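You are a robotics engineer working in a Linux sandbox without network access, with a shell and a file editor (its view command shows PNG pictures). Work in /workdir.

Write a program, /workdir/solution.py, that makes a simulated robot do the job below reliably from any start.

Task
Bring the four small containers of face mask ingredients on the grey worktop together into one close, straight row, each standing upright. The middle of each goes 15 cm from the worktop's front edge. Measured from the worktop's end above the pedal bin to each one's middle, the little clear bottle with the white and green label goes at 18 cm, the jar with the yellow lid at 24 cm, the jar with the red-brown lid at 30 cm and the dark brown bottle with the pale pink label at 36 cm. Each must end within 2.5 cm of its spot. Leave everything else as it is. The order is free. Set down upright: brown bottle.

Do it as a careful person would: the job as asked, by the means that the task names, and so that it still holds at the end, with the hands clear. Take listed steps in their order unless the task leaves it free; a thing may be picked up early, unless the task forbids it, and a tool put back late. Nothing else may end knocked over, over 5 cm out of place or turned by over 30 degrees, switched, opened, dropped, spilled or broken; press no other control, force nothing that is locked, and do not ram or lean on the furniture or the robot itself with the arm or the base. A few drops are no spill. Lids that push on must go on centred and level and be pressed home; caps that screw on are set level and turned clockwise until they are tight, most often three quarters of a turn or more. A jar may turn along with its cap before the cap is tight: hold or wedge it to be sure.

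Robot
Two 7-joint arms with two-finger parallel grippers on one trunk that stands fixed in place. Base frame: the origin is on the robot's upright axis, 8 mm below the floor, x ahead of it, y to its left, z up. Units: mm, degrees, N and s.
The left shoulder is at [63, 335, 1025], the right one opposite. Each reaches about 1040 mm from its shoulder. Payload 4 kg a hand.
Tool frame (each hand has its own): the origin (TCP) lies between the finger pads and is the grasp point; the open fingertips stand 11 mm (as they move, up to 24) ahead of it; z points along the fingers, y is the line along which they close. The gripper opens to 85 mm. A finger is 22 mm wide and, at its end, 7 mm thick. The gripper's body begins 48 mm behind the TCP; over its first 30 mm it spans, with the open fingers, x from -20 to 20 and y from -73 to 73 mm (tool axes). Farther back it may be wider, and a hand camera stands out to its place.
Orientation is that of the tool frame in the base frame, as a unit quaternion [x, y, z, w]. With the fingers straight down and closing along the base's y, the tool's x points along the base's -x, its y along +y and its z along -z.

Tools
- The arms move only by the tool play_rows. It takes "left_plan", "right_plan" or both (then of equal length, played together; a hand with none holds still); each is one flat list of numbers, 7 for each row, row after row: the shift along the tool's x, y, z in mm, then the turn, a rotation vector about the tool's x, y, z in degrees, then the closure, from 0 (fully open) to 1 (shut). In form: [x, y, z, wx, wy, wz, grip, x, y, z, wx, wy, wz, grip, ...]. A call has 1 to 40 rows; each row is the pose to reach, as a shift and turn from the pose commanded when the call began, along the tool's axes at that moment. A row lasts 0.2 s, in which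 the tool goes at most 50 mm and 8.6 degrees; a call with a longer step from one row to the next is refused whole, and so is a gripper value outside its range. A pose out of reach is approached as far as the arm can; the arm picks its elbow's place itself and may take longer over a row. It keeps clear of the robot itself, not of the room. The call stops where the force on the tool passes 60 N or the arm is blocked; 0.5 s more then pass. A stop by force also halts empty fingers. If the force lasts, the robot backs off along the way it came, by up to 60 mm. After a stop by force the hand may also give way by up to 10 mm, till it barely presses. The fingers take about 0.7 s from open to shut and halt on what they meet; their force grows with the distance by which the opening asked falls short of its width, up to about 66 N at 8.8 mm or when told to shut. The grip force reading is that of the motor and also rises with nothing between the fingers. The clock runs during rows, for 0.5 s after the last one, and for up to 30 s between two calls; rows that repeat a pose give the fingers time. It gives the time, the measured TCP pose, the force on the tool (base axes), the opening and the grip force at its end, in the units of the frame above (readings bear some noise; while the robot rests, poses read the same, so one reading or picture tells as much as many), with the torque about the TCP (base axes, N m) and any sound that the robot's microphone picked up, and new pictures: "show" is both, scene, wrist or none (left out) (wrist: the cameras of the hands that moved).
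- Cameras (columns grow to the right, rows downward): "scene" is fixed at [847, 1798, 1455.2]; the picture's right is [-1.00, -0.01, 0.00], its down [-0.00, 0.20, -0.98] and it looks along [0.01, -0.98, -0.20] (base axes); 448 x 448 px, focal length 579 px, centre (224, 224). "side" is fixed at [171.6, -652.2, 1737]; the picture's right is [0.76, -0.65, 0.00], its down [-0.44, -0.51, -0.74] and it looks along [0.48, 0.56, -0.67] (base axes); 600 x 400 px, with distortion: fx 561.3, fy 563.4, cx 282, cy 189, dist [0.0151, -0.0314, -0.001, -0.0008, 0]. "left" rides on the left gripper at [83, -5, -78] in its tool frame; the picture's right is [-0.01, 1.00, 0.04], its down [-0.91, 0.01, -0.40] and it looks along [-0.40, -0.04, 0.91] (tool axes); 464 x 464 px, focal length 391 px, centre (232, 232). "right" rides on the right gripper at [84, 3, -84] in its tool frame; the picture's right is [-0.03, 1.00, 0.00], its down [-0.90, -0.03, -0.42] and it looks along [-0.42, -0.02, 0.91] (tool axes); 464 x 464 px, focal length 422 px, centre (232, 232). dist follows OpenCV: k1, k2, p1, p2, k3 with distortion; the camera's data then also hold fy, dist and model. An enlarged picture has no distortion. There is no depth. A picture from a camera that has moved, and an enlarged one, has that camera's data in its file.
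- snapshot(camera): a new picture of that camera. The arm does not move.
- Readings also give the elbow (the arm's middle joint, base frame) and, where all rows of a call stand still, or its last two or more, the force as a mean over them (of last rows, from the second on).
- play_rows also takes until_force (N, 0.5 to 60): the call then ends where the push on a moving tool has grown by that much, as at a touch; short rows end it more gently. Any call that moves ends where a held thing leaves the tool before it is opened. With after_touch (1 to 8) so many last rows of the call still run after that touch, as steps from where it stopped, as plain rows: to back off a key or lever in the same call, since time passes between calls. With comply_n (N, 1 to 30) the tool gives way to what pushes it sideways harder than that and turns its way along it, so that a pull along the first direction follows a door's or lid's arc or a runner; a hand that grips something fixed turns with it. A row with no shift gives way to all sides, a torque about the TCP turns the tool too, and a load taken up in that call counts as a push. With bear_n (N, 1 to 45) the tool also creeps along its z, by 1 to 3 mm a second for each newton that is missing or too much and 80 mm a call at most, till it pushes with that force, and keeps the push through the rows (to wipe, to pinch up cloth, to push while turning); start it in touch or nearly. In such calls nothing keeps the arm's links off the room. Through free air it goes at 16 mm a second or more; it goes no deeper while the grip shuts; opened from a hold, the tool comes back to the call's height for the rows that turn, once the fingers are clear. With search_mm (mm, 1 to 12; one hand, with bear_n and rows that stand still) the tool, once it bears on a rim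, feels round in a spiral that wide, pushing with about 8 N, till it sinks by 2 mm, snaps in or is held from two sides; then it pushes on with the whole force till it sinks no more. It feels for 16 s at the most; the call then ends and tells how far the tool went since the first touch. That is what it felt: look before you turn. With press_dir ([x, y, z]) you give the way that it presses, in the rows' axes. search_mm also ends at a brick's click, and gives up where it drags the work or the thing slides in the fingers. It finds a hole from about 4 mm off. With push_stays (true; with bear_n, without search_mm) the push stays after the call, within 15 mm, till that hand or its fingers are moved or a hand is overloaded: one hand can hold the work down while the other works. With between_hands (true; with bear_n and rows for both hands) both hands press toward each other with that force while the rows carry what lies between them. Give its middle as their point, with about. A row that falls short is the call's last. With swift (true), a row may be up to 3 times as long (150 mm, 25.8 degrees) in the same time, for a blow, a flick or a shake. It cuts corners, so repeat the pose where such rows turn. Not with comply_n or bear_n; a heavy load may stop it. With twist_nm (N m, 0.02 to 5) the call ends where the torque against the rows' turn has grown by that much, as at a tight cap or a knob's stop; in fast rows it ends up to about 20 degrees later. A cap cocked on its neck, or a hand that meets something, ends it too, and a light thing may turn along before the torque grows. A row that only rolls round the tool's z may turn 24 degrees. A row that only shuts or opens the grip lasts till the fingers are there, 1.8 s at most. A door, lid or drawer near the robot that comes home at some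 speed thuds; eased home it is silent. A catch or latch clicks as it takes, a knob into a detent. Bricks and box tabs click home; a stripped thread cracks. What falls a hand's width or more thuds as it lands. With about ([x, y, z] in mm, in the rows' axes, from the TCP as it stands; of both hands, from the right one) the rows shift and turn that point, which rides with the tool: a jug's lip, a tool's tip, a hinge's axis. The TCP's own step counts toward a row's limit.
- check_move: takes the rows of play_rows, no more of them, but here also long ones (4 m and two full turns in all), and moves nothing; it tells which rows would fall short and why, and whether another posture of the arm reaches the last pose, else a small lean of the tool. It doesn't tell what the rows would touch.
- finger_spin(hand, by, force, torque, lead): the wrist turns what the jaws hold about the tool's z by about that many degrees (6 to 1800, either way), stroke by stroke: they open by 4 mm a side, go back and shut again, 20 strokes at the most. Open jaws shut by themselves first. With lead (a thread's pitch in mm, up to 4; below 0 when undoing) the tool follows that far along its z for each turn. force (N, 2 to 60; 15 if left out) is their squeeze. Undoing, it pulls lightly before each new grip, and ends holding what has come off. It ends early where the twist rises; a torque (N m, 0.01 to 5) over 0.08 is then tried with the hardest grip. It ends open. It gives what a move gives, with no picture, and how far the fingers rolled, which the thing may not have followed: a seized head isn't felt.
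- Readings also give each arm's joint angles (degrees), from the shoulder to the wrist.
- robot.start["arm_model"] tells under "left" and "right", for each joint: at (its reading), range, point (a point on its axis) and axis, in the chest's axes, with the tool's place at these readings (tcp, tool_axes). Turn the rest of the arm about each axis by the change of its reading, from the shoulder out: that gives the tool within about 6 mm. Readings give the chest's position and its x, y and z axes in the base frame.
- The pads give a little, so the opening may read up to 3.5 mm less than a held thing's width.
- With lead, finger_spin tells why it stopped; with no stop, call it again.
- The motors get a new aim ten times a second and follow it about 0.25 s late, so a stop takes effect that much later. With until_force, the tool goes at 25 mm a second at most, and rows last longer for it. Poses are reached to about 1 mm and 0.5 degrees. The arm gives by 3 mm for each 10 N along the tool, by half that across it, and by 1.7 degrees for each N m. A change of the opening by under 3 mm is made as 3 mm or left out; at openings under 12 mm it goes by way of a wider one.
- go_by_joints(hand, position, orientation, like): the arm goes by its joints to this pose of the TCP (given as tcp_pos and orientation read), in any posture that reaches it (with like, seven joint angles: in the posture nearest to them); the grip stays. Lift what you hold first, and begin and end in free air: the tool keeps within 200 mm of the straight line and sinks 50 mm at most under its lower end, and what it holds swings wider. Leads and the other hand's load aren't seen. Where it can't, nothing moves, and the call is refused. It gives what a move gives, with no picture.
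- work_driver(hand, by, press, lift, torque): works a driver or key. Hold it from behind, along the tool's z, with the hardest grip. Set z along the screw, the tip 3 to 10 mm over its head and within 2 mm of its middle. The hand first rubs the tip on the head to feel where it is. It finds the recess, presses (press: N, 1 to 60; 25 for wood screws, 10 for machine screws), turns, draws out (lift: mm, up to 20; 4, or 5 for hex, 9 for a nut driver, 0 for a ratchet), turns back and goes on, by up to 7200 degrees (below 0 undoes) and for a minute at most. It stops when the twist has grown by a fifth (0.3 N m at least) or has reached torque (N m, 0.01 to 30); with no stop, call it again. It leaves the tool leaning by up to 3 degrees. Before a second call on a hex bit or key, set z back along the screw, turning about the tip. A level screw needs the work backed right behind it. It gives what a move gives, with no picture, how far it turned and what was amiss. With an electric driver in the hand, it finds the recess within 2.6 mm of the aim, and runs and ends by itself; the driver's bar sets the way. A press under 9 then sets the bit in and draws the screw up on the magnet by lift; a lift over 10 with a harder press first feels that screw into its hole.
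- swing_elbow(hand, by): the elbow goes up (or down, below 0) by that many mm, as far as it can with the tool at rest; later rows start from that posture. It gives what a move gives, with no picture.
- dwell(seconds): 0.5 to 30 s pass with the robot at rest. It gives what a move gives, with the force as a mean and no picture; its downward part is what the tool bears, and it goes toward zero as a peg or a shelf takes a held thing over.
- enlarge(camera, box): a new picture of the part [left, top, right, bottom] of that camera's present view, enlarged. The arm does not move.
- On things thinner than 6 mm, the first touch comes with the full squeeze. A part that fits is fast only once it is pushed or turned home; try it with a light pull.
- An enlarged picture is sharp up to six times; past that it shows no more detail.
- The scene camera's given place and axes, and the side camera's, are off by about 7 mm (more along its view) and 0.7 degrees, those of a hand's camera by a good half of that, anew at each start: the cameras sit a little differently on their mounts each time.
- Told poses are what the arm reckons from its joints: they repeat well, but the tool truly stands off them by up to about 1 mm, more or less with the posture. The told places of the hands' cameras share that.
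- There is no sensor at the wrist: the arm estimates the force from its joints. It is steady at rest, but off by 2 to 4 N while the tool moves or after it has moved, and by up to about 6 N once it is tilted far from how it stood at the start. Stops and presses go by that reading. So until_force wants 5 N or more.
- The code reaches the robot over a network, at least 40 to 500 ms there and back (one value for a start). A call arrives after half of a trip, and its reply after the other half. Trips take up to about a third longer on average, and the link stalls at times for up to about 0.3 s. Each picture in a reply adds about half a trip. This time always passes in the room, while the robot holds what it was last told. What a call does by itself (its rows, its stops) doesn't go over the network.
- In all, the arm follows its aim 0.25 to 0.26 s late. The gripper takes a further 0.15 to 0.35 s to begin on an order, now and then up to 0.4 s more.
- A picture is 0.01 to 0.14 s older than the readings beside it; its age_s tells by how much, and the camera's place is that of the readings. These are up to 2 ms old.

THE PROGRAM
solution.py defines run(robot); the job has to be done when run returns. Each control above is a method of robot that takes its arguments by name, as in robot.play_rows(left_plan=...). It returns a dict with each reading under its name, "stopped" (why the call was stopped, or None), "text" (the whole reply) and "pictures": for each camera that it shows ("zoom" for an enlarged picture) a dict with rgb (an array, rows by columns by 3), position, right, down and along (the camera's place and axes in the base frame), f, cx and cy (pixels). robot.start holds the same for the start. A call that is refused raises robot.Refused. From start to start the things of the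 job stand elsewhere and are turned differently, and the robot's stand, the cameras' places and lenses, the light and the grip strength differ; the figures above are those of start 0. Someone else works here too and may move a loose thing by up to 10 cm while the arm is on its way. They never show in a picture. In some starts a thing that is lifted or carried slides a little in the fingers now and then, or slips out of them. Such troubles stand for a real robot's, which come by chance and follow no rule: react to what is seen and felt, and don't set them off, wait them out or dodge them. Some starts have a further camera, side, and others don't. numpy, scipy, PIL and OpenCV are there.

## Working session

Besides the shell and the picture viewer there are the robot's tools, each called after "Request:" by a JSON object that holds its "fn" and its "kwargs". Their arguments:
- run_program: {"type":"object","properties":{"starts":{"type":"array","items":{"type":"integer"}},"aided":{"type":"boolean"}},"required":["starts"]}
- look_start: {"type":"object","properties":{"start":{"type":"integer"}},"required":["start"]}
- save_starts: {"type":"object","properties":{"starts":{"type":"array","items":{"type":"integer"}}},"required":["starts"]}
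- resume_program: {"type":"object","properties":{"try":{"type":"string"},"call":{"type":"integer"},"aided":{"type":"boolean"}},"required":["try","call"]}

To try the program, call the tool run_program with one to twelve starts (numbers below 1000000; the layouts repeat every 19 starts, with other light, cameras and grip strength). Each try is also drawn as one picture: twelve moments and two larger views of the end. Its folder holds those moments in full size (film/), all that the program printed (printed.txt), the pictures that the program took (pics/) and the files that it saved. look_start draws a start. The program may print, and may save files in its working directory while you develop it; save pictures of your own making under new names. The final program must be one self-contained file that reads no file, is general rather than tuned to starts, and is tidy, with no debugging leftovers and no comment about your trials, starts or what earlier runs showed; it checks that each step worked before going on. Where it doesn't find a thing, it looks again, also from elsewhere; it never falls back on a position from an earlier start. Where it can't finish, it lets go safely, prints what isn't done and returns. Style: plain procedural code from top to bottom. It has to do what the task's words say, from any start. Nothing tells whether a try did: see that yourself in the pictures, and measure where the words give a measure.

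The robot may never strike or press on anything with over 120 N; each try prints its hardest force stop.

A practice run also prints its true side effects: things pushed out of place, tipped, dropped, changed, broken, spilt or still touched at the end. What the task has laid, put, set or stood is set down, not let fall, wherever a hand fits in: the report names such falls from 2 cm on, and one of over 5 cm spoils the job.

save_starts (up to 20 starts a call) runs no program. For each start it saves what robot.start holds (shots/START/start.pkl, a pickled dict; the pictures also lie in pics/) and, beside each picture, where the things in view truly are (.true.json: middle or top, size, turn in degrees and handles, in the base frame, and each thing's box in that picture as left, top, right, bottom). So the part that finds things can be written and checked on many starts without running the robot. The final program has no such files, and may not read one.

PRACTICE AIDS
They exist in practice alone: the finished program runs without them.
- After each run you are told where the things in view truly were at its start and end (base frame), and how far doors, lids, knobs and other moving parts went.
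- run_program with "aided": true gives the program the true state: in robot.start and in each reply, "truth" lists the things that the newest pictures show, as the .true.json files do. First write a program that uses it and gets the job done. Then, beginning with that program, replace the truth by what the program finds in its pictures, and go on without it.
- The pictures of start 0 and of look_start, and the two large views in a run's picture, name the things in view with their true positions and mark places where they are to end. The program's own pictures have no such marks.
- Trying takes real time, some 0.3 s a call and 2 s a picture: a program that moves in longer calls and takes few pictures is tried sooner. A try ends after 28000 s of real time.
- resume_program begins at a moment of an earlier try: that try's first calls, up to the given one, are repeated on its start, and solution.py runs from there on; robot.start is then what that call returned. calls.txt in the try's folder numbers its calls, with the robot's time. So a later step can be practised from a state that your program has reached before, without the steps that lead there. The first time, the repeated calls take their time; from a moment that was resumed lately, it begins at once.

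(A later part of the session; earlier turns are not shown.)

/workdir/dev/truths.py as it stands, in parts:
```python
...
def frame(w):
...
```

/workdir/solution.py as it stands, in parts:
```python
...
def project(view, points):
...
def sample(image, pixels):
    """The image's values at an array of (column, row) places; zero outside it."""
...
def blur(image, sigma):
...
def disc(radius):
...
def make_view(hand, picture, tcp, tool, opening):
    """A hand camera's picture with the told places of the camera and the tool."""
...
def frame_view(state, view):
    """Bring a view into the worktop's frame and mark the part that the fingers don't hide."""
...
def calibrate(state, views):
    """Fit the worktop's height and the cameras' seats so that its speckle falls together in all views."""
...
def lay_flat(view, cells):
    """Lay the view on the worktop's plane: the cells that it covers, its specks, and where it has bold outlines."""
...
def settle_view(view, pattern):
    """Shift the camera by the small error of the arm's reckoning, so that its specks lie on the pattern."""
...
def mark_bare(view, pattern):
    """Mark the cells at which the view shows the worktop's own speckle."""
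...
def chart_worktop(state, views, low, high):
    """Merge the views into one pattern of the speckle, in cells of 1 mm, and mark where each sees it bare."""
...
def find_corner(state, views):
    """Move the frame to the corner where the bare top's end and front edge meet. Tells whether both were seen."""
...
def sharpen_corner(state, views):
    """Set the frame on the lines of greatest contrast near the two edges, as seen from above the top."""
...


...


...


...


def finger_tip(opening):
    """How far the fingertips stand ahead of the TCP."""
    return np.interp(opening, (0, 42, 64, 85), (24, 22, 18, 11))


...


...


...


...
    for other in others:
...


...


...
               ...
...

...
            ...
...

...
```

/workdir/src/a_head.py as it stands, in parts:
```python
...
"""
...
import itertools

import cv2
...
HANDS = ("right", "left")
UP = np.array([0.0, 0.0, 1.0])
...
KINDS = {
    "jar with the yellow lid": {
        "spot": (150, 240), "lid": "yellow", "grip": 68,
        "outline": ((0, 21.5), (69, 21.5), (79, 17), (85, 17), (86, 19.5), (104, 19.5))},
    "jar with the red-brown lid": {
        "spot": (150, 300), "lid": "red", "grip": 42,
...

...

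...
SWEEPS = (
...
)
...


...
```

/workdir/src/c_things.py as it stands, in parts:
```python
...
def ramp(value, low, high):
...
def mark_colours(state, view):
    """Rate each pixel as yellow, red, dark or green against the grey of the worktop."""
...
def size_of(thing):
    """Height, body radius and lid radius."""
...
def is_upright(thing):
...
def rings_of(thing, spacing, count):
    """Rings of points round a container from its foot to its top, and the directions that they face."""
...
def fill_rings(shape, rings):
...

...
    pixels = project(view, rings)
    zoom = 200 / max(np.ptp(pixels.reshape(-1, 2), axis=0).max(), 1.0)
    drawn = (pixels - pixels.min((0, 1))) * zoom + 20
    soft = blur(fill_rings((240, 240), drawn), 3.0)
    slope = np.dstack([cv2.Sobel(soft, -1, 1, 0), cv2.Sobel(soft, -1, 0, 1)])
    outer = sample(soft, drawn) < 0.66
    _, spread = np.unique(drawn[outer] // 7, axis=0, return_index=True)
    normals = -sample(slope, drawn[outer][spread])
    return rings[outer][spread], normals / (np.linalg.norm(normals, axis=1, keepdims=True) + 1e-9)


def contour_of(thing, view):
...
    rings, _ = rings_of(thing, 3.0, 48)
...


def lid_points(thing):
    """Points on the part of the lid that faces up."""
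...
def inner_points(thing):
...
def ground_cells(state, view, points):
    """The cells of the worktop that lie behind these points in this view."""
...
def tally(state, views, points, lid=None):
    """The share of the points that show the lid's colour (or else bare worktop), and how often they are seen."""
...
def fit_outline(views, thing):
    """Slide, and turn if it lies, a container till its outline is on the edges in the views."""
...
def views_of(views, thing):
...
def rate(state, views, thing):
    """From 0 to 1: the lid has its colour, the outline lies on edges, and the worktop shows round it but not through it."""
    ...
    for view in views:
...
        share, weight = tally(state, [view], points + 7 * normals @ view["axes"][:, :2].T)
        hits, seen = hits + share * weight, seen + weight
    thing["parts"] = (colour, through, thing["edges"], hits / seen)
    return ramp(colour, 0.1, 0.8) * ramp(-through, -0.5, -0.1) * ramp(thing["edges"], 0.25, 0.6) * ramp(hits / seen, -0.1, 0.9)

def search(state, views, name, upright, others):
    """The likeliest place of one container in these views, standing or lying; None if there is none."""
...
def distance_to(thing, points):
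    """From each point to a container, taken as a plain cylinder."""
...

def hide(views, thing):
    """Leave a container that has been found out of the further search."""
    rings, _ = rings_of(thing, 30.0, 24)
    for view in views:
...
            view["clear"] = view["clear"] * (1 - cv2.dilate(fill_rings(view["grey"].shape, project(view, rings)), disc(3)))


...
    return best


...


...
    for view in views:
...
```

```bash
cd /workdir; python3 - <<'E'
s=open('src/a_head.py').read()
s=s.replace('import itertools\n','import heapq\nimport itertools\n')
s+='''
TOLERANCE = 25        # how far a container may end from its spot
NEAR_ENOUGH = 12      # one that stands farther off than this is set again
TRAVEL = 160          # height of the TCP at which the empty hand passes over everything
CARRY = 15            # a container is carried this little above the top, so that a slip does it no harm
LOW_CLUTTER = 40      # height of the sponge and the brush
HIGH_CLUTTER = 120    # height of the dish rack, and of whatever has not been seen
UPPER_ARM, FOREARM, WRIST_TO_TCP = 420.8, 314.4, 309.5

# A pose is (x, y, z, heading, tilt): the fingers lean by the tilt from straight down toward the heading.
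REST = {"right": (430, -370, 1250, 0, 28), "left": (430, 370, 1250, 0, 28)}
SWEEPS = (
    ("right", ((500, -310, 1270, -10, 35), (590, -260, 1260, 15, 32), (470, -130, 1270, 35, 28),
               (500, -50, 1270, 5, 32), (610, -40, 1250, 20, 40))),
    ("right", ((560, -450, 1270, -10, 40), (680, -330, 1250, 0, 45), (700, -150, 1250, 10, 45), (420, -220, 1280, 0, 20))),
    ("left", ((500, 200, 1270, -10, 35), (620, 120, 1260, 0, 42), (460, 40, 1270, -35, 28))),
)
# Views of the worktop: the place looked at, and the turn of the hand from the line through its shoulder.
SURVEY = {"right": ((90, 70, 35), (170, 100, -25), (120, 200, 0), (120, 320, 35), (150, 440, 10)),
          "left": ((130, 560, 0), (150, 480, 35), (130, 420, -35), (160, 260, 0))}
CHART = ((-60, -60), (440, 780))
HEADINGS, TILTS = np.arange(-180, 180, 7.5), np.arange(25, 61, 5.0)


class Surprise(Exception):
    """A step did not go as planned: let go, look again and plan anew."""
'''
open('src/a_head.py','w').write(s)
s=open('src/c_things.py').read()
a=s.index('def contour_of'); b=s.index('def lid_points')
s=s[:a]+'''def rim_of(rings, view):
    """The points of these rings that make their outline in the view, and their outward normals in the picture."""
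    pixels = project(view, rings)
    zoom = 200 / max(np.ptp(pixels.reshape(-1, 2), axis=0).max(), 1.0)
    drawn = (pixels - pixels.min((0, 1))) * zoom + 20
    soft = blur(fill_rings((240, 240), drawn), 3.0)
    slope = np.dstack([cv2.Sobel(soft, -1, 1, 0), cv2.Sobel(soft, -1, 0, 1)])
    outer = sample(soft, drawn) < 0.66
    _, spread = np.unique(drawn[outer] // 7, axis=0, return_index=True)
    normals = -sample(slope, drawn[outer][spread])
    return rings[outer][spread], normals / (np.linalg.norm(normals, axis=1, keepdims=True) + 1e-9)


def contour_of(thing, view):
    """The outlines of the whole container and of its lid."""
    rings, _ = rings_of(thing, 3.0, 48)
    in_lid = (rings[:, 0] - thing["foot"]) @ thing["axis"] > KINDS[thing["name"]]["outline"][-2][0] * thing["scale"] - 0.1
    return [np.concatenate(parts) for parts in zip(rim_of(rings, view), rim_of(rings[in_lid], view))]


'''+s[b:]
s=s.replace('''        points, normals = contour_of(thing, view)
        share''','''        points, normals = rim_of(rings_of(thing, 3.0, 48)[0], view)
        share''')
s=s.replace('ramp(thing["edges"], 0.25, 0.65)','ramp(thing["edges"], 0.25, 0.6)')
a=s.index('def hide(')
s=s[:a]+'''def hide(views, thing):
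    """Leave a container that has been found out of the further search."""
    rings, _ = rings_of(thing, 30.0, 24)
    for view in views:
        if ((rings - view["eye"]) @ view["axes"][:, 2]).min() > 10:
            view["clear"] = view["clear"] * (1 - cv2.dilate(fill_rings(view["grey"].shape, project(view, rings)), disc(3)))


def measure(state, views, thing):
    """Fit a standing container's size too."""
    near = views_of(views, thing)
    fits = [fit_outline(near, dict(thing, scale=scale)) for scale in np.arange(0.92, 1.09, 0.02)]
    best = max(fits, key=lambda fit: fit["edges"] - 0.1 * abs(fit["scale"] - 1))
    state["scale"][thing["name"]] = best["scale"]
    return best


def shadow_of(state, view, things):
    """The cells of the worktop that these containers hide in this view."""
    hidden = np.zeros(view["bare"].shape, np.uint8)
    for thing in things:
        hidden |= fill_rings(hidden.shape, ground_cells(state, view, rings_of(thing, 30.0, 24)[0]))
    return cv2.dilate(hidden, disc(9))


def chart_clutter(state, views, things):
    """Map how far each cell is from the low green things and from whatever else is not open worktop."""
    off_top = (state["cells"][..., :2].min(-1) < 8).astype(np.uint8)
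    free, green, seen = off_top.copy(), 0.0, 1e-6
    for view in views:
        greenish = (sample(view["green"], project(view, state["cells"])) > 0.5) & view["covers"]
        passable = view["bare"] | off_top | shadow_of(state, view, things) | cv2.dilate(greenish.astype(np.uint8), disc(12))
        free |= cv2.morphologyEx(passable, cv2.MORPH_OPEN, disc(20)) & view["bare"]
        green, seen = green + greenish, seen + view["covers"]
    low = cv2.dilate(cv2.morphologyEx((green / seen > 0.3).astype(np.uint8), cv2.MORPH_OPEN, disc(4)), disc(16))
    taken = 1 - (free | shadow_of(state, dict(views[0], eye=1e6 * UP), things))
    high = cv2.morphologyEx(taken & (1 - low), cv2.MORPH_OPEN, disc(30))
    low = cv2.morphologyEx(taken & low, cv2.MORPH_OPEN, disc(5))
    state["clutter"] = [(height, (ndimage.distance_transform_edt(mask == 0) - 10.0 * mask).astype(np.float32))
                        for height, mask in ((HIGH_CLUTTER, high), (LOW_CLUTTER, low)) if mask.any()]
    state["room"] = (cv2.erode(high, disc(50)) | off_top) == 0


def find_things(state, views):
    """Find the containers in a set of views; those that are not found are left out."""
    state["known"] = np.any([view["bare"] for view in views], axis=0).astype(np.float32)
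    for view in views:
        view["clear"] = view["shown"]
        mark_colours(state, view)
    chart_clutter(state, views, [])
    things = {}
    for name in KINDS:
        fits = [search(state, views, name, True, things.values())]
        if not fits[0] or fits[0]["score"] < 0.6:
            fits.append(search(state, views, name, False, things.values()))
        best = max(filter(None, fits), key=lambda fit: fit["score"], default=None)
        if best and best["score"] > 0.2:
            things[name] = measure(state, views, best) if is_upright(best) else best
            hide(views, things[name])
    chart_clutter(state, views, things.values())
    return things


def confirm(state, views, thing):
    """The container's place as these views show it, if it still is about where it was; else None."""
    near = views_of(views, thing)
    if not near:
        return None
    fit = fit_outline(near, thing)
    fit["score"] = rate(state, near, fit)
    return fit if fit["score"] > 0.15 and np.linalg.norm(fit["foot"] - thing["foot"]) < 7.5 else None


def has_left(state, view, thing):
    """Whether the view shows bare worktop where the container was."""
    through, seen = tally(state, [view], inner_points(thing))
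    return seen > 0.25 and through > 0.5


def is_blocked(state, view, places, things):
    """Whether something that is not one of these containers now covers one of these places."""
    strange = (1 - (view["bare"] | shadow_of(state, view, things))) * (view["covers"] & (state["known"] > 0))
    strange = cv2.dilate(cv2.morphologyEx(strange.astype(np.uint8), cv2.MORPH_OPEN, disc(13)), disc(18))
    return sample(strange, places[:, :2] - state["low"]).any()
'''
open('src/c_things.py','w').write(s)
E
cat > src/d_hand.py <<'E'


# ---------------------------------------------------------------- planning

def attitude(poses):
    """The tool's axes at these poses; the fingers close level and the camera is on the upper side."""
    heading, tilt = np.radians(poses[..., 3]), np.radians(poses[..., 4])
    x = np.stack([np.cos(tilt) * np.cos(heading), np.cos(tilt) * np.sin(heading), np.sin(tilt)], -1)
    z = np.stack([np.sin(tilt) * np.cos(heading), np.sin(tilt) * np.sin(heading), -np.cos(tilt)], -1)
    return np.stack([x, np.cross(z, x), z], -1)


def wrapped(angle):
    return (angle + 180) % 360 - 180


def at_height(poses, height):
    poses = np.array(poses, float)
    poses[..., 2] = height
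    return poses


def shoulder(state, hand):
    point = np.add(state["reading"]["chest position"], state["robot"].start["arm_model"][hand]["point"][1])
    return (point - state["origin"]) @ state["axes"]


def bearing(state, hand, places):
    offset = np.asarray(places)[..., :2] - shoulder(state, hand)[:2]
    return np.degrees(np.arctan2(offset[..., 1], offset[..., 0]))


def swivel(state, hand, poses):
    """How far the hand is turned from the line through its shoulder."""
    return wrapped(poses[..., 3] - bearing(state, hand, poses))


def in_reach(state, hand, poses):
    """Whether the arm takes these poses with its elbow up, not fully stretched and with the wrist in its range."""
    along = attitude(poses)[..., 2]
    wrist = poses[..., :3] - WRIST_TO_TCP * along - shoulder(state, hand)
    span = np.linalg.norm(wrist, axis=-1, keepdims=True)
    line = wrist / span
    above = UP - line[..., 2:] * line
    forward = (UPPER_ARM ** 2 - FOREARM ** 2 + span ** 2) / (2 * span)
    rise = np.sqrt(np.maximum(UPPER_ARM ** 2 - forward ** 2, 0))
    elbow = forward * line + rise * above / np.linalg.norm(above, axis=-1, keepdims=True)
    bend = np.degrees(np.arccos(np.clip(((wrist - elbow) * along).sum(-1) / FOREARM, -1, 1)))
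    return (abs(span[..., 0] - 510) < 205) & (bend > 15) & (bend < 110) & (abs(swivel(state, hand, poses)) < 100)


def finger_tip(opening):
    """How far the fingertips stand ahead of the TCP."""
    return np.interp(opening, (0, 42, 64, 85), (24, 22, 18, 11))


def hand_points(opening):
    """Points on the outside of the hand, in the tool's frame."""
    half, tip = opening / 2, finger_tip(opening)
    boxes = [((-11, 11), (half, half + 13), (tip - 38, tip), 8),                    # finger
             ((-20, 20), (half, half + 14), (tip - 55, tip - 38), 10),              # inner link
             ((-14, 14), (half + 14, half + 31), (tip - 62, tip - 43), 10),         # knuckle
             ((-14, 14), (45, max(70, half + 31)), (-92, tip - 62), 14),            # outer link
             ((-20, 20), (0, 45), (-100, -48), 15),                                 # palm
             ((-57, -25), (0, 18), (-120, -80), 14),                                # plug
             ((62, 100), (0, 20), (-112, -76), 20)]                                 # camera
    points = [(39 * np.cos(angle), 39 * np.sin(angle), z) for angle in np.linspace(0, np.pi, 9) for z in range(-280, -99, 18)]
    for *ranges, spacing in boxes:
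        grid = np.stack(np.meshgrid(*(np.linspace(a, b, int(np.ceil((b - a) / spacing)) + 1) for a, b in ranges)), -1)
        points.extend(grid[np.isclose(grid[..., None], ranges).any((-1, -2))])
    return np.concatenate([points, np.multiply(points, (1, -1, 1))])


def placed(points, poses):
    """Points of the tool's frame at each of these poses."""
    return poses[..., None, :3] + points @ np.swapaxes(attitude(poses), -1, -2)


def clutter_gap(state, points):
    """The least distance from each set of points to the rack, the sponge and the like."""
    cells = np.clip(points[..., :2] - state["low"], 0, np.subtract(CHART[1], CHART[0]) - 1)
    gaps = [np.maximum(sample(field, cells), points[..., 2] - height).min(-1) for height, field in state["clutter"]]
    return np.min(gaps + [np.full(points.shape[:-2], 99.0)], axis=0)


def standing(thing, place):
    return dict(thing, foot=np.array([place[0], place[1], 0.0]), axis=UP)


def off_spot(thing):
    return np.linalg.norm(thing["foot"][:2] - KINDS[thing["name"]]["spot"]) if is_upright(thing) else np.inf


def grip_point(thing):
    kind = KINDS[thing["name"]]
    return thing["foot"] + (size_of(thing)[0] - kind["outline"][-1][0] + kind["grip"]) * thing["axis"]


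def open_for(thing, spare):
    return 2 * size_of(thing)[1] + spare


def tightness(gap):
    return np.where(gap < 1, np.inf, 3 * ramp(-gap, -22, 0) ** 3)


def grip_costs(state, thing, spare, others, memo):
    """The poses round a standing container, by tilt and heading, and how awkward each is for either hand."""
    key = (thing["name"], *thing["foot"], spare)
    if key not in memo:
        poses = np.array([[(*grip_point(thing), heading, tilt) for heading in HEADINGS] for tilt in TILTS])
        strain = np.array([np.where(in_reach(state, hand, poses) & in_reach(state, hand, at_height(poses, TRAVEL)),
                                    0.2 * (swivel(state, hand, poses) / 90) ** 2 + 0.1 * ((poses[..., 4] - 35) / 25) ** 2, np.inf)
                           for hand in HANDS])
        usable = np.isfinite(strain).any(0)
        points = placed(hand_points(open_for(thing, spare)), poses[usable]).astype(np.float32)
        memo[key] = (poses, strain, usable, points, {"clutter": clutter_gap(state, points)})
    poses, strain, usable, points, gaps = memo[key]
    gap = gaps["clutter"]
    for other in others:
        where = (other["name"], *other["foot"])
        if where not in gaps:
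            gaps[where] = distance_to(other, points).min(-1)
        gap = np.minimum(gap, gaps[where])
    costs = strain.copy()
    costs[:, usable] += tightness(gap)
    return poses, costs


def best_move(state, thing, goal, others, memo):
    """The easiest way to take a standing container to the goal, with its cost."""
    radius = size_of(thing)[1]
    line = np.linspace(thing["foot"], goal["foot"], 20) + radius * UP
    if any(distance_to(other, line[-1]) < radius + 4 for other in others):
        return np.inf, None
    picks, pick_costs = grip_costs(state, thing, 22, others, memo)
    drops, drop_costs = grip_costs(state, goal, 14, others, memo)
    costs = pick_costs.min(-1) + drop_costs.min(-1)
    costs += np.array([state["mishaps"].count((thing["name"], hand)) for hand in HANDS])[:, None] * 0.2
    best = np.unravel_index(costs.argmin(), costs.shape)
    detours = sum(distance_to(other, line[3:-3]).min() < radius + 10 for other in others)
    move = {"hand": HANDS[best[0]], "thing": thing, "goal": goal,
            "pick": picks[best[1], pick_costs[best].argmin()], "drop": drops[best[1], drop_costs[best].argmin()]}
    return 1 + costs[best] + 0.25 * detours + np.linalg.norm(line[-1] - line[0]) / 2000, move


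def next_move(state):
    """The first move of the easiest order, which may park a container that is in the way; None if there is none."""
    things = list(state["things"].values())
    parking = [(x, y) for x, y in ((55, 130), (55, 210), (55, 290), (55, 370), (55, 450), (150, 90), (150, 450))
               if clutter_gap(state, np.array([[x, y, 0.0]])) > 40]
    options = [[standing(thing, KINDS[thing["name"]]["spot"]), thing] + [standing(thing, place) for place in parking]
               for thing in things]
    memo, closed, order = {}, set(), itertools.count()
    queue = [(0.0, next(order), 0.0, (1,) * len(things), None)]
    while queue and len(closed) < 1500:
        _, _, spent, choice, first = heapq.heappop(queue)
        if choice in closed:
            continue
        closed.add(choice)
        now = [places[index] for places, index in zip(options, choice)]
        if all(off_spot(thing) <= NEAR_ENOUGH for thing in now):
            return first
        for which, thing in enumerate(now):
            others = now[:which] + now[which + 1:]
            for index, goal in enumerate(options[which]):
                if index == 0 and choice[which] != 0 or index > 1 and choice[which] == 1:
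                    cost, move = best_move(state, thing, goal, others, memo)
                    if np.isfinite(cost):
                        left = sum(off_spot(other) > NEAR_ENOUGH for other in others + [goal])
                        after = choice[:which] + (index,) + choice[which + 1:]
                        heapq.heappush(queue, (spent + cost + 1.1 * left, next(order), spent + cost, after, first or move))
    return None


def spaced(waypoints, step, turn):
    """Poses along the waypoints, at most this many mm and degrees apart, closer at both ends for a soft start and stop."""
    waypoints = np.array(waypoints, float)
    legs = np.diff(waypoints, axis=0)
    lengths = np.maximum(np.linalg.norm(legs[:, :3], axis=1) / step, np.linalg.norm(legs[:, 3:], axis=1) / turn)
    marks = np.r_[0, np.cumsum(lengths + 1e-6)]
    count = int(np.ceil(marks[-1])) + 2
    pace = np.minimum(np.minimum(np.arange(count), np.arange(count)[::-1]) + 1, 3)
    return np.column_stack([np.interp(np.cumsum(pace) / pace.sum() * marks[-1], marks, column) for column in waypoints.T])


def carry_path(state, move):
    """Waypoints from over the pick to over the drop: low and round the other things, and over them only if it must be."""
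    hand, thing, pick, drop = move["hand"], move["thing"], move["pick"], move["drop"]
    others = [other for other in state["things"].values() if other["name"] != thing["name"]]
    load = (rings_of(thing, 25.0, 12)[0].reshape(-1, 3) - pick[:3]) @ attitude(pick)
    points = np.concatenate([hand_points(open_for(thing, 0)), load])

    def gaps(poses):
        moved = placed(points, poses)
        return np.min([clutter_gap(state, moved)] + [distance_to(other, moved).min(-1) for other in others], axis=0)

    for lift in (CARRY, 40, HIGH_CLUTTER + 10):
        first, last = at_height(pick, pick[2] + lift), at_height(drop, drop[2] + lift)
        needed = min(18, *gaps(np.array([first, last]))) - 3
        routes = [[first, last]]
        for lane, (early, late), (start, end) in itertools.product(
                range(45, 230, 20), ((0, 1), (0.2, 0.8), (0, 0.7), (0.3, 1), (0.5, 0.5)), ((0.2, 0.8), (0, 1), (0, 0), (1, 1))):
            routes.append([first] + [np.r_[lane, (first + part * (last - first))[1:3], (first + turned * (last - first))[3:]]
                                     for part, turned in ((early, start), (late, end))] + [last])
        routes.sort(key=lambda route: len(spaced(route, 2, 1.5)))
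        best = (max(2, needed - 9), None)
        for route in routes:
            poses = spaced(route, 12, 6)
            if in_reach(state, hand, poses).all():
                best = max(best, (gaps(poses).min(), route), key=lambda option: option[0])
                if best[1] and best[0] >= needed:
                    break
        if best[1]:
            return best[1]
    raise Surprise(f"no clear way for the {thing['name']}")
E
cat > src/e_act.py <<'E'


# ---------------------------------------------------------------- moving

def frame_turn(state):
    return np.degrees(np.arctan2(state["axes"][1, 0], state["axes"][0, 0]))


def from_base(state, pose):
    return np.r_[(pose[:3] - state["origin"]) @ state["axes"], pose[3] - frame_turn(state), pose[4]]


def tool_of(state, hand):
    reading = state["reading"]
    return np.array(reading[hand + "_tcp_pos"], float), Rotation.from_quat(reading[hand + "_orientation"]).as_matrix()


def unwound(state, hand, pose):
    """The same pose, with its heading counted from the line through the shoulder, so that turns go the arm's way."""
    return np.r_[pose[:3], bearing(state, hand, pose) + swivel(state, hand, pose), pose[4]]


def pose_of(state, hand):
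    tcp, tool = tool_of(state, hand)
    angles = np.degrees([np.arctan2(tool[0, 1], -tool[1, 1]), np.arctan2(tool[2, 0], -tool[2, 2])])
    return unwound(state, hand, from_base(state, np.r_[tcp, angles]))


def play(state, hand, rows, **options):
    closure = float(np.clip(1 - state["asked"][hand] / 85, 0, 1))
    plan = [float(value) for row in rows for value in (*row, closure)]
    state["reading"] = state["robot"].play_rows(**{hand + "_plan": plan}, **options)
    return state["reading"]["stopped"]


def glide(state, hand, waypoints, step=40, turn=7, **options):
    """Go through the waypoints by at most this many mm and degrees a row. Returns why it stopped early, or None."""
    poses = spaced([pose_of(state, hand)] + [unwound(state, hand, pose) for pose in waypoints], step, turn)
    for part in np.array_split(poses, -(-len(poses) // 40)):
        tcp, tool = tool_of(state, hand)
        shifts = (state["origin"] + part[:, :3] @ state["axes"].T - tcp) @ tool
        turns = Rotation.from_matrix(tool.T @ state["axes"] @ attitude(part)).as_rotvec(degrees=True)
        stopped = play(state, hand, np.c_[shifts, turns], **options)
        if stopped:
            return stopped
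    return None


def go(state, hand, waypoints, step=40, turn=7, **options):
    """Glide, and make sure that the hand got there."""
    stopped = glide(state, hand, waypoints, step, turn, **options)
    miss = pose_of(state, hand) - waypoints[-1]
    if stopped or np.linalg.norm(miss[:3]) > 5 or np.abs(wrapped(miss[3:])).max() > 4:
        raise Surprise(f"the {hand} hand did not get there ({stopped or 'it fell short'})")


def set_fingers(state, hand, opening):
    state["asked"][hand] = opening
    play(state, hand, np.zeros((3, 6)))
    return state["reading"][hand + "_opening"]


def rise(state, hand):
    """Take the empty hand straight up to the travel height and open it wide."""
    pose = pose_of(state, hand)
    if pose[2] < TRAVEL - 5:
        glide(state, hand, [at_height(pose, TRAVEL)], step=16)
    state["asked"][hand] = 85


def rest(state, hand):
    home = from_base(state, np.array(REST[hand], float))
    if np.linalg.norm((pose_of(state, hand) - home)[:3]) > 20:
        rise(state, hand)
        glide(state, hand, [home])


def give_way_to(state, hand):
    rest(state, HANDS[1 - HANDS.index(hand)])


def unfold(state):
    """Lift both hands and turn them so that their cameras look down from the far side."""
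    for hand in HANDS:
        tcp, tool = tool_of(state, hand)
        if tcp[2] < 1165:
            play(state, hand, [np.r_[part * (1170 - tcp[2]) * UP @ tool, 0, 0, 0] for part in np.linspace(0.125, 1, 8)])
        orientation = Rotation.from_matrix(attitude(np.array(REST[hand], float))).as_quat()
        state["reading"] = state["robot"].go_by_joints(hand=hand, position=list(REST[hand][:3]), orientation=orientation.tolist(),
                                                       like=[0, 10, 0, 70, 0, 70, 0])


# ---------------------------------------------------------------- looking

def photograph(state, hand):
    picture = state["robot"].snapshot(camera=hand)["pictures"][hand]
    return make_view(hand, picture, *tool_of(state, hand), state["reading"][hand + "_opening"])


def glance(state, hand):
    """A new view, compared with the chart of the worktop."""
    view = photograph(state, hand)
    frame_view(state, view)
    lay_flat(view, state["cells"])
    settle_view(view, state["pattern"])
    lay_flat(view, state["cells"])
    mark_bare(view, state["pattern"])
    mark_colours(state, view)
    view["clear"] = view["shown"]
    return view


def aim_camera(state, hand, x, y, turn, distance=350):
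    """Point the hand's camera at a place on the worktop, from as steeply above as the arm can. Tells if it could."""
    give_way_to(state, hand)
    sight = np.array([81, 0, -81]) + distance * np.array([-0.43, 0, 0.9])
    for tilt in range(22, 68, 3):
        pose = np.array([x, y, 0, bearing(state, hand, (x, y)) + turn, tilt], float)
        pose[:3] -= attitude(pose) @ sight
        pose[2] = max(pose[2], TRAVEL)
        if in_reach(state, hand, pose):
            glide(state, hand, [pose])
            return True
    return False


def tour(state, attempt):
    """Views of the whole working area; each further attempt looks from somewhat elsewhere."""
    dx, dy, distance = ((0, 0, 350), (25, 30, 380), (-25, -25, 400))[attempt % 3]
    views = []
    for hand in sorted(HANDS, key=lambda hand: -tool_of(state, hand)[0][0]):
        for x, y, turn in SURVEY[hand]:
            if aim_camera(state, hand, x + dx, y + dy, turn, distance):
                views.append(photograph(state, hand))
    return views


def find_worktop(state):
    """Set the worktop's frame, roughly from a sweep ahead of the robot, then from a tour, whose views are returned."""
    views = []
    for hand, poses in SWEEPS:
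        give_way_to(state, hand)
        for pose in poses:
            glide(state, hand, [from_base(state, np.array(pose, float))])
            views.append(photograph(state, hand))
        if calibrate(state, views):
            chart_worktop(state, views, (250, -600), (1100, 450))
            if find_corner(state, views):
                close = tour(state, 0)
                calibrate(state, views[:5] + close)
                chart_worktop(state, close, *CHART)
                find_corner(state, close)
                sharpen_corner(state, close)
                return close
    return None


def take_stock(state, views=None):
    """Find all four containers anew, looking again from elsewhere while one is missing."""
    for attempt in range(3):
        views = views or tour(state, attempt)
        chart_worktop(state, views, *CHART)
        state["things"] = find_things(state, views)
        if len(state["things"]) == len(KINDS):
            return
        views = None


def check_scene(state, view, things, places):
    """Make sure that no container in view has gone and that nothing new is on these places."""
    for thing in things:
        if has_left(state, view, thing):
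            raise Surprise(f"the {thing['name']} is no longer where it was")
    if is_blocked(state, view, places, things):
        raise Surprise("something new is in the way")


def sight(state, views, thing):
    seen = confirm(state, views, thing)
    if not seen:
        raise Surprise(f"the {thing['name']} is not where it should be")
    state["things"][thing["name"]] = seen
    return seen


def check_row(state):
    """Measure the finished row from two sides."""
    hand = max(HANDS, key=lambda hand: tool_of(state, hand)[0][0])
    views = [glance(state, hand) for x, y, turn in ((120, 310, 15), (120, 230, -15)) if aim_camera(state, hand, x, y, turn, 380)]
    for thing in list(state["things"].values()):
        sight(state, views, thing)


# ---------------------------------------------------------------- the job

def pick_up(state, move):
    """Grip the container, after making sure from above and again between the fingers that it is there. Returns its way."""
    hand, thing = move["hand"], move["thing"]
    move["pick"], move["drop"] = unwound(state, hand, move["pick"]), unwound(state, hand, move["drop"])
    way = spaced(carry_path(state, move), 10, 90)
    if aim_camera(state, hand, *way[:, :2].mean(0), 0, 400):
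        check_scene(state, glance(state, hand), state["things"].values(), way)
    go(state, hand, [at_height(move["pick"], TRAVEL)])
    view = glance(state, hand)
    move["thing"] = sight(state, [view], thing)
    check_scene(state, view, state["things"].values(), way)
    move["pick"][:3] = grip_point(move["thing"])
    route = carry_path(state, move)
    set_fingers(state, hand, open_for(thing, 22))
    go(state, hand, [move["pick"]], step=5, until_force=10)
    if not confirm(state, [glance(state, hand)], move["thing"]):
        raise Surprise(f"the {thing['name']} is not between the fingers")
    opening = set_fingers(state, hand, open_for(thing, -8))
    if not -5.5 < opening - open_for(thing, 0) < 4:
        raise Surprise(f"the fingers closed to {opening:.0f} mm, which is not the {thing['name']}")
    move["held"] = opening
    return route


def carry(state, move, route):
    hand = move["hand"]
    go(state, hand, route[:1], step=5)
    go(state, hand, route[1:], step=12, turn=5)
    glance(state, hand)
    if state["reading"][hand + "_opening"] < move["held"] - 3:
        raise Surprise(f"the {move['thing']['name']} has slipped")


def set_down(state, move, level):
    """Lower what the hand holds till it bears on the worktop, let go and lift the hand clear."""
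    hand = move["hand"]
    if move.pop("held", None):
        glide(state, hand, [at_height(pose_of(state, hand), level - 2)], step=2, until_force=6)
    if pose_of(state, hand)[2] < TRAVEL - 5:
        set_fingers(state, hand, max(state["asked"][hand], open_for(move["thing"], 14)))
    rise(state, hand)


def transfer(state, move):
    try:
        carry(state, move, pick_up(state, move))
    finally:
        set_down(state, move, move["drop"][2])
    sight(state, [glance(state, move["hand"])], move["goal"])


def arrange(state):
    """Move containers till the row is seen to be right, or nothing more can be done."""
    for _ in range(24):
        move = None
        try:
            if all(off_spot(thing) <= NEAR_ENOUGH for thing in state["things"].values()):
                check_row(state)
            move = next_move(state)
            if not move:
                return
            transfer(state, move)
        except (Surprise, state["robot"].Refused) as trouble:
            print(f"Looking again: {trouble}.")
            if move:
                state["mishaps"].append((move["thing"]["name"], move["hand"]))
            take_stock(state)


def report(state):
    for name in KINDS:
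        thing = state["things"].get(name)
        if not thing:
            print(f"Not done: the {name} was not found.")
        elif not is_upright(thing):
            print(f"Not done: the {name} lies on its side.")
        else:
            verdict = "Done" if off_spot(thing) <= TOLERANCE else "Not done"
            print(f"{verdict}: the {name} stands {off_spot(thing):.0f} mm from its spot.")


def run(robot):
    state = {"robot": robot, "reading": robot.start, "origin": np.zeros(3), "axes": np.eye(3),
             "mount": {hand: np.zeros(6) for hand in HANDS}, "asked": {hand: 85 for hand in HANDS},
             "scale": {name: 1.0 for name in KINDS}, "things": {}, "mishaps": []}
    try:
        unfold(state)
        views = find_worktop(state)
        if views:
            take_stock(state, views)
            arrange(state)
        else:
            print("Not done: the worktop's corner was not found.")
        for hand in HANDS:
            rest(state, hand)
    except robot.Refused as refusal:
        print(f"Not done: the robot refused a move ({refusal}).")
    report(state)
E
cat > dev/trace.py <<'E'


# ---- development tracing (not part of the final program)
import pickle as _pk, time as _time
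_log = []; _views = []; _S = {}
def _say(*a):
    _log.append(' '.join(np.array2string(np.asarray(x, float), precision=2 if np.abs(x).max() < 3 else 1, suppress_small=True) if isinstance(x, (np.ndarray, tuple, list, float, np.floating)) else str(x) for x in a))
def _truth(state, r):
    out = []
    for t in r.get('truth') or []:
        if 'tilt' in t and t['name'] != 'lid':
            out.append('%s%s/%d' % (t['name'][:3], ((np.array(t['centre'])-state['origin'])@state['axes']).round().astype(int).tolist(), t['tilt']))
    return ' '.join(out)
def _wrap(name, after):
    f = globals()[name]
    def g(*a, **k):
        t = _time.process_time(); r = f(*a, **k); after(r, _time.process_time()-t, *a, **k); return r
    globals()[name] = g
def _play(r, t, state, hand, rows, **k):
    R = state['reading']; _S['state'] = state
    _say('  t', R['time_s'], hand[0], len(rows), k or '', pose_of(state, hand), 'open', R[hand+'_opening'], R[hand+'_grasp_force'], 'F', R[hand+'_ft_force'], 'J', np.round(R[hand+'_joint angles']), r or '', *[l for l in R['text'].split('\n') if 'sound' in l or 'short' in l or 'heard' in l])
_wrap('play', _play)
def photograph(state, hand):
    r = state['robot'].snapshot(camera=hand)
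    _views.append(dict(tag='v', hand=hand, pose=tool_of(state, hand), pic=r['pictures'][hand], truth=r.get('truth'), opening=state['reading'][hand+'_opening']))
    _say('  photo', len(_views)-1, _truth(state, r))
    return make_view(hand, r['pictures'][hand], *tool_of(state, hand), state['reading'][hand+'_opening'])
_wrap('calibrate', lambda r, t, state, views: _say('calib', r, state['origin'], state['mount']['right'], state['mount']['left'], t))
_wrap('find_corner', lambda r, t, state, views: _say('corner', r, state['origin'], frame_turn(state)))
_wrap('sharpen_corner', lambda r, t, state, views: _say('sharp', state['origin'], frame_turn(state)))
_wrap('find_things', lambda r, t, state, views: [_say('found', n, x['foot'], x['axis'], 'scale', x['scale'], x['score'], x['parts'], t) for n, x in r.items()])
_wrap('rate', lambda r, t, state, views, thing: _S.update(rate=(r, thing['parts'], thing['foot'])))
_wrap('confirm', lambda r, t, state, views, thing: _say('confirm', bool(r), thing['name'], _S['rate'][2]-thing['foot'], _S['rate'][0], _S['rate'][1]))
_wrap('next_move', lambda r, t, state: _say('MOVE', *((r['thing']['name'], r['hand'], r['pick'], r['drop']) if r else ('none',)), t))
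_wrap('carry_path', lambda r, t, state, move: _say('path', *r, t))
def print(*a, _p=print):
    _say('PRINT', *a); _p(*a)
_run = run
def run(robot):
    try:
        _run(robot)
    finally:
        open('trace.txt', 'w').write('\n'.join(_log)+'\n')
        _pk.dump(_views, open('views.pkl', 'wb'))
        _pk.dump({k: v for k, v in _S['state'].items() if k in ('origin', 'axes', 'mount', 'things', 'clutter', 'scale', 'low')}, open('state.pkl', 'wb'))
E
cat > dev/build.sh <<'E'
#!/bin/bash
# usage: build.sh [extra dev files appended after the program]
cd /workdir; cat src/*.py "$@" > solution.py; python3 -m py_compile solution.py && wc -l solution.py
E
chmod +x dev/build.sh; bash dev/build.sh dev/trace.py
```

```text
1120 solution.py
```

Request:
{"fn": "run_program", "kwargs": {"starts": [0,4], "aided": true}}

```text
start 0: the program ran to its end; ended at 270 s after 112 calls; force stops 0; side effects: none; picture: runs/006_start0/film.png
truly, at the start (base frame, mm): oil dropper bottle middle [516.0, -181.0, 958.0], turned -44.0 degrees; right sink unit worktop top [952.0, -76.0, 918.0], turned -134.0 degrees; spice jar middle [792.0, -14.0, 968.0], turned 17.0 degrees; turmeric jar middle [789.0, 111.0, 955.0], turned -44.0 degrees; rose water bottle middle [629.0, -200.0, 970.0], turned -75.0 degrees; lid middle [516.0, -181.0, 993.0], turned -44.0 degrees; lid middle [629.0, -200.0, 1015.0], turned -75.0 degrees
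truly, at the end (base frame, mm): oil dropper bottle middle [675.0, -132.0, 958.0], turned -22.0 degrees; right sink unit worktop top [952.0, -76.0, 918.0], turned -134.0 degrees; spice jar middle [715.0, -90.0, 968.0], turned 32.0 degrees; turmeric jar middle [757.0, -49.0, 955.0], turned -30.0 degrees; rose water bottle middle [801.0, -5.0, 970.0], turned -75.0 degrees; lid middle [675.0, -132.0, 993.0], turned -22.0 degrees
truly, parts that move: right sink unit cupboard door turns from 0 (shut) to 94 (open) degrees: 0 at the start, 0 to 0 on the way, 0 at the end
Done: the jar with the yellow lid stands 1 mm from its spot.
Done: the jar with the red-brown lid stands 2 mm from its spot.
Done: the brown bottle stands 1 mm from its spot.
Done: the clear bottle stands 2 mm from its spot.

start 4: the program ran to its end; ended at 247 s after 99 calls; force stops 0; side effects: none; picture: runs/006_start4/film.png
truly, at the start (base frame, mm): oil dropper bottle middle [684.0, -185.0, 940.0], turned -5.0 degrees; right sink unit worktop top [899.0, 141.0, 900.0], turned -95.0 degrees; spice jar middle [808.0, 121.0, 950.0], turned 88.0 degrees; turmeric jar middle [712.0, 214.0, 937.0], turned -5.0 degrees; rose water bottle middle [801.0, -155.0, 952.0], turned -64.0 degrees; lid middle [712.0, 214.0, 969.0], turned -5.0 degrees
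truly, at the end (base frame, mm): oil dropper bottle middle [718.0, -77.0, 940.0], turned 63.0 degrees; right sink unit worktop top [899.0, 141.0, 900.0], turned -95.0 degrees; spice jar middle [723.0, -17.0, 950.0], turned 74.0 degrees; turmeric jar middle [730.0, 44.0, 937.0], turned -70.0 degrees; rose water bottle middle [735.0, 103.0, 952.0], turned -116.0 degrees
truly, parts that move: right sink unit cupboard door turns from 0 (shut) to 94 (open) degrees: 0 at the start, 0 to 0 on the way, 0 at the end
Done: the jar with the yellow lid stands 2 mm from its spot.
Done: the jar with the red-brown lid stands 3 mm from its spot.
Done: the brown bottle stands 3 mm from its spot.
Done: the clear bottle stands 2 mm from its spot.
```

View /workdir/runs/006_start0/film.png

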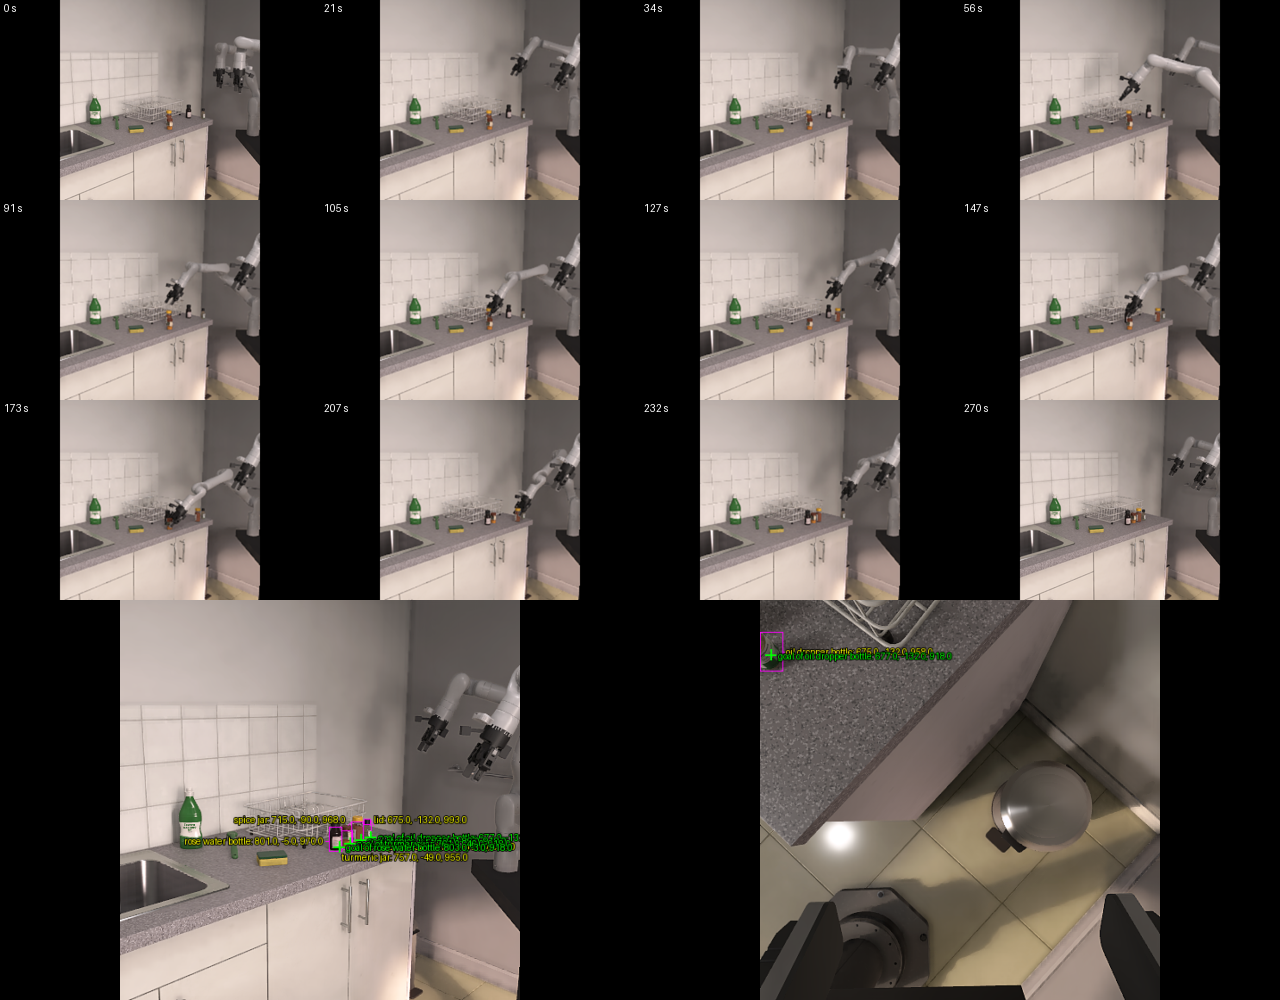

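```bash
cd /workdir; grep -v '^  ' runs/006_start0/trace.txt | grep -v '^path' | tr -s ' ' | cut -c1-170; echo; awk '/^MOVE/{n++} n==2' runs/006_start0/trace.txt | tr -s ' ' | sed 's/ J \[[^]]*\]//' | cut -c1-220
```

```text
calib True [ 0. 0. 919.3] [-0.4 -3.9 3.9 0. 0.2 -0.1] [0. 0. 0. 0. 0. 0.] 0.78
corner True [ 438. -153.1 919.3] -44.5
calib True [ 438. -153.1 918.3] [-0. -3.3 4.5 -0. 0.2 0. ] [ 2.62 1.6 -2.56 -0.39 -0.24 0.01] 4.5
corner True [ 440.9 -154.1 918.3] -44.2
sharp [ 440.2 -154.8 918.3] -44.7
found jar with the yellow lid [150. 348. 0.] [0. 0. 1.] scale 0.98 0.76 [1. 0. 0.51 0.98] 3.2
found jar with the red-brown lid [ 59.5 434.5 0. ] [0. 0. 1.] scale 0.98 0.86 [1. 0. 0.55 0.95] 3.2
found brown bottle [165. 101. 0.] [0. 0. 1.] scale 0.98 0.92 [1. 0. 0.57 0.94] 3.2
found clear bottle [71.5 34. 0. ] [0. 0. 1.] scale 0.94 0.53 [0.95 0. 0.44 0.91] 3.2
MOVE jar with the yellow lid right [150. 348. 65.9 67.5 35. ] [ 55. 130. 65.9 67.5 35. ] 4.
confirm True jar with the yellow lid [0.5 0.5 0. ] 1. [1. 0. 0.6 0.91]
confirm True jar with the yellow lid [-0.5 -0.5 0. ] 0.87 [1. 0. 0.58 0.81]
confirm True jar with the yellow lid [0. 0. 0.] 1. [1. 0. 0.62 0.9 ]
MOVE brown bottle right [165. 101. 62.9 67.5 35. ] [150. 360. 62.9 67.5 35. ] 1.14
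confirm True brown bottle [ 0.5 -0.5 0. ] 1. [1. 0. 0.71 0.91]
confirm True brown bottle [-0.5 1. 0. ] 0.92 [1. 0. 0.64 0.82]
confirm True brown bottle [ 0. -0.5 0. ] 1. [1. 0. 0.7 0.92]
MOVE jar with the red-brown lid right [ 59.5 434.5 40.5 67.5 45. ] [150. 300. 40.5 82.5 45. ] 0.97
confirm True jar with the red-brown lid [0.5 0. 0. ] 0.98 [1. 0. 0.68 0.88]
confirm True jar with the red-brown lid [0.5 0.5 0. ] 0.88 [1. 0. 0.65 0.78]
confirm True jar with the red-brown lid [ 0.5 -1.5 0. ] 0.92 [1. 0. 0.66 0.82]
MOVE jar with the yellow lid right [ 55. 130. 65.9 67.5 35. ] [150. 240. 65.9 82.5 35. ] 0.85
confirm True jar with the yellow lid [0. 0. 0.] 1. [1. 0. 0.62 0.92]
confirm True jar with the yellow lid [0. 0. 0.] 0.89 [1. 0. 0.58 0.84]
confirm True jar with the yellow lid [-0.5 0. 0. ] 1. [1. 0. 0.62 0.92]
MOVE clear bottle right [71.5 34. 38. 60. 30. ] [150. 180. 38. 82.5 30. ] 0.74
confirm True clear bottle [0. 0. 0.] 0.73 [0.97 0. 0.51 0.89]
confirm True clear bottle [0.5 0.5 0. ] 0.69 [0.99 0. 0.53 0.75]
confirm True clear bottle [0.5 1. 0. ] 0.74 [0.97 0. 0.51 0.89]
confirm True jar with the yellow lid [-0.5 0. 0. ] 0.93 [1. 0. 0.58 0.92]
confirm True jar with the red-brown lid [-0.5 0. 0. ] 0.99 [1. 0. 0.6 0.95]
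confirm True brown bottle [-0.5 1. 0. ] 1. [1. 0. 0.63 0.94]
confirm True clear bottle [0. 0.5 0. ] 0.82 [0.93 0. 0.54 0.89]
MOVE none 0.
PRINT Done: the jar with the yellow lid stands 1 mm from its spot.
PRINT Done: the jar with the red-brown lid stands 2 mm from its spot.
PRINT Done: the brown bottle stands 1 mm from its spot.
PRINT Done: the clear bottle stands 2 mm from its spot.

MOVE brown bottle right [165. 101. 62.9 67.5 35. ] [150. 360. 62.9 67.5 35. ] 1.14
path [165. 101. 77.9 67.5 35. ] [165. 152.8 77.9 67.5 35. ] [165. 308.2 77.9 67.5 35. ] [150. 360. 77.9 67.5 35. ] 0.69
 t 123.6 r 7 [147.4 204.2 291.8 63.8 25.2] open 85.2 0.1 F [-1.6 2.3 -0.1] 
 photo 19 oil[72, 35, 40]/0 spi[56, 130, 50]/0 tur[61, 434, 37]/0 ros[166, 101, 52]/0 dis[390, 277, 63]/0
 t 126.8 r 7 [164.3 99.8 159.9 67.4 35.1] open 85.2 0.1 F [0.5 0.5 3.9] 
 photo 20 oil[72, 35, 40]/0 spi[56, 130, 50]/0 tur[61, 434, 37]/0 ros[166, 101, 52]/0 dis[390, 277, 63]/0
confirm True brown bottle [ 0.5 -0.5 0. ] 1. [1. 0. 0.71 0.91]
path [165.5 100.5 77.9 67.5 35. ] [165. 230.2 77.9 67.5 35. ] [165. 230.2 77.9 67.5 35. ] [150. 360. 77.9 67.5 35. ] 0.67
 t 130.2 r 3 [165.2 100.2 159.8 67.4 35. ] open 64.4 0. F [0. 0.3 3.1] 
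 t 135.6 r 22 {'until_force': 10} [165.1 100.8 63.2 67.4 35.1] open 64.4 0.1 F [-1.4 2.2 0.7] 
 photo 21 oil[72, 35, 40]/0 spi[56, 130, 50]/0 tur[61, 434, 37]/0 ros[166, 101, 52]/0 dis[390, 277, 63]/0
confirm True brown bottle [-0.5 1. 0. ] 0.92 [1. 0. 0.64 0.82]
 t 138.6 r 3 [165. 100.8 62.5 67.4 35.1] open 42.4 51.1 F [0.1 1.6 1.1] 
 t 140.8 r 6 [165.4 100.9 78.5 67.5 34.9] open 42.4 51.5 F [-1. 1.1 -0.4] 
 t 146.7 r 24 [149.3 359.4 77.4 67.5 35.2] open 42.4 51.3 F [-1.7 1.4 0.7] 
 photo 22 oil[72, 35, 40]/0 spi[56, 130, 50]/0 tur[61, 434, 37]/0 ros[151, 360, 67]/0 dis[390, 277, 63]/0 dis[402, 632, 20]/0
 t 150.7 r 11 {'until_force': 6} [149.1 359.5 62.5 67.4 35.3] open 42.4 50.9 F [-0.6 1.1 0.9] 
 t 152.6 r 3 [149.2 359.7 61.3 67.6 35.3] open 56.8 0. F [-0.6 1.6 0.9] 
 t 155.4 r 9 [149.1 360.1 160.7 67.6 35.3] open 56.8 0. F [-1.3 0.8 0.8] 
 photo 23 oil[72, 35, 40]/0 spi[56, 130, 50]/0 tur[61, 434, 37]/0 ros[151, 360, 52]/0 dis[390, 277, 63]/0 dis[402, 632, 20]/0
confirm True brown bottle [ 0. -0.5 0. ] 1. [1. 0. 0.7 0.92]
```

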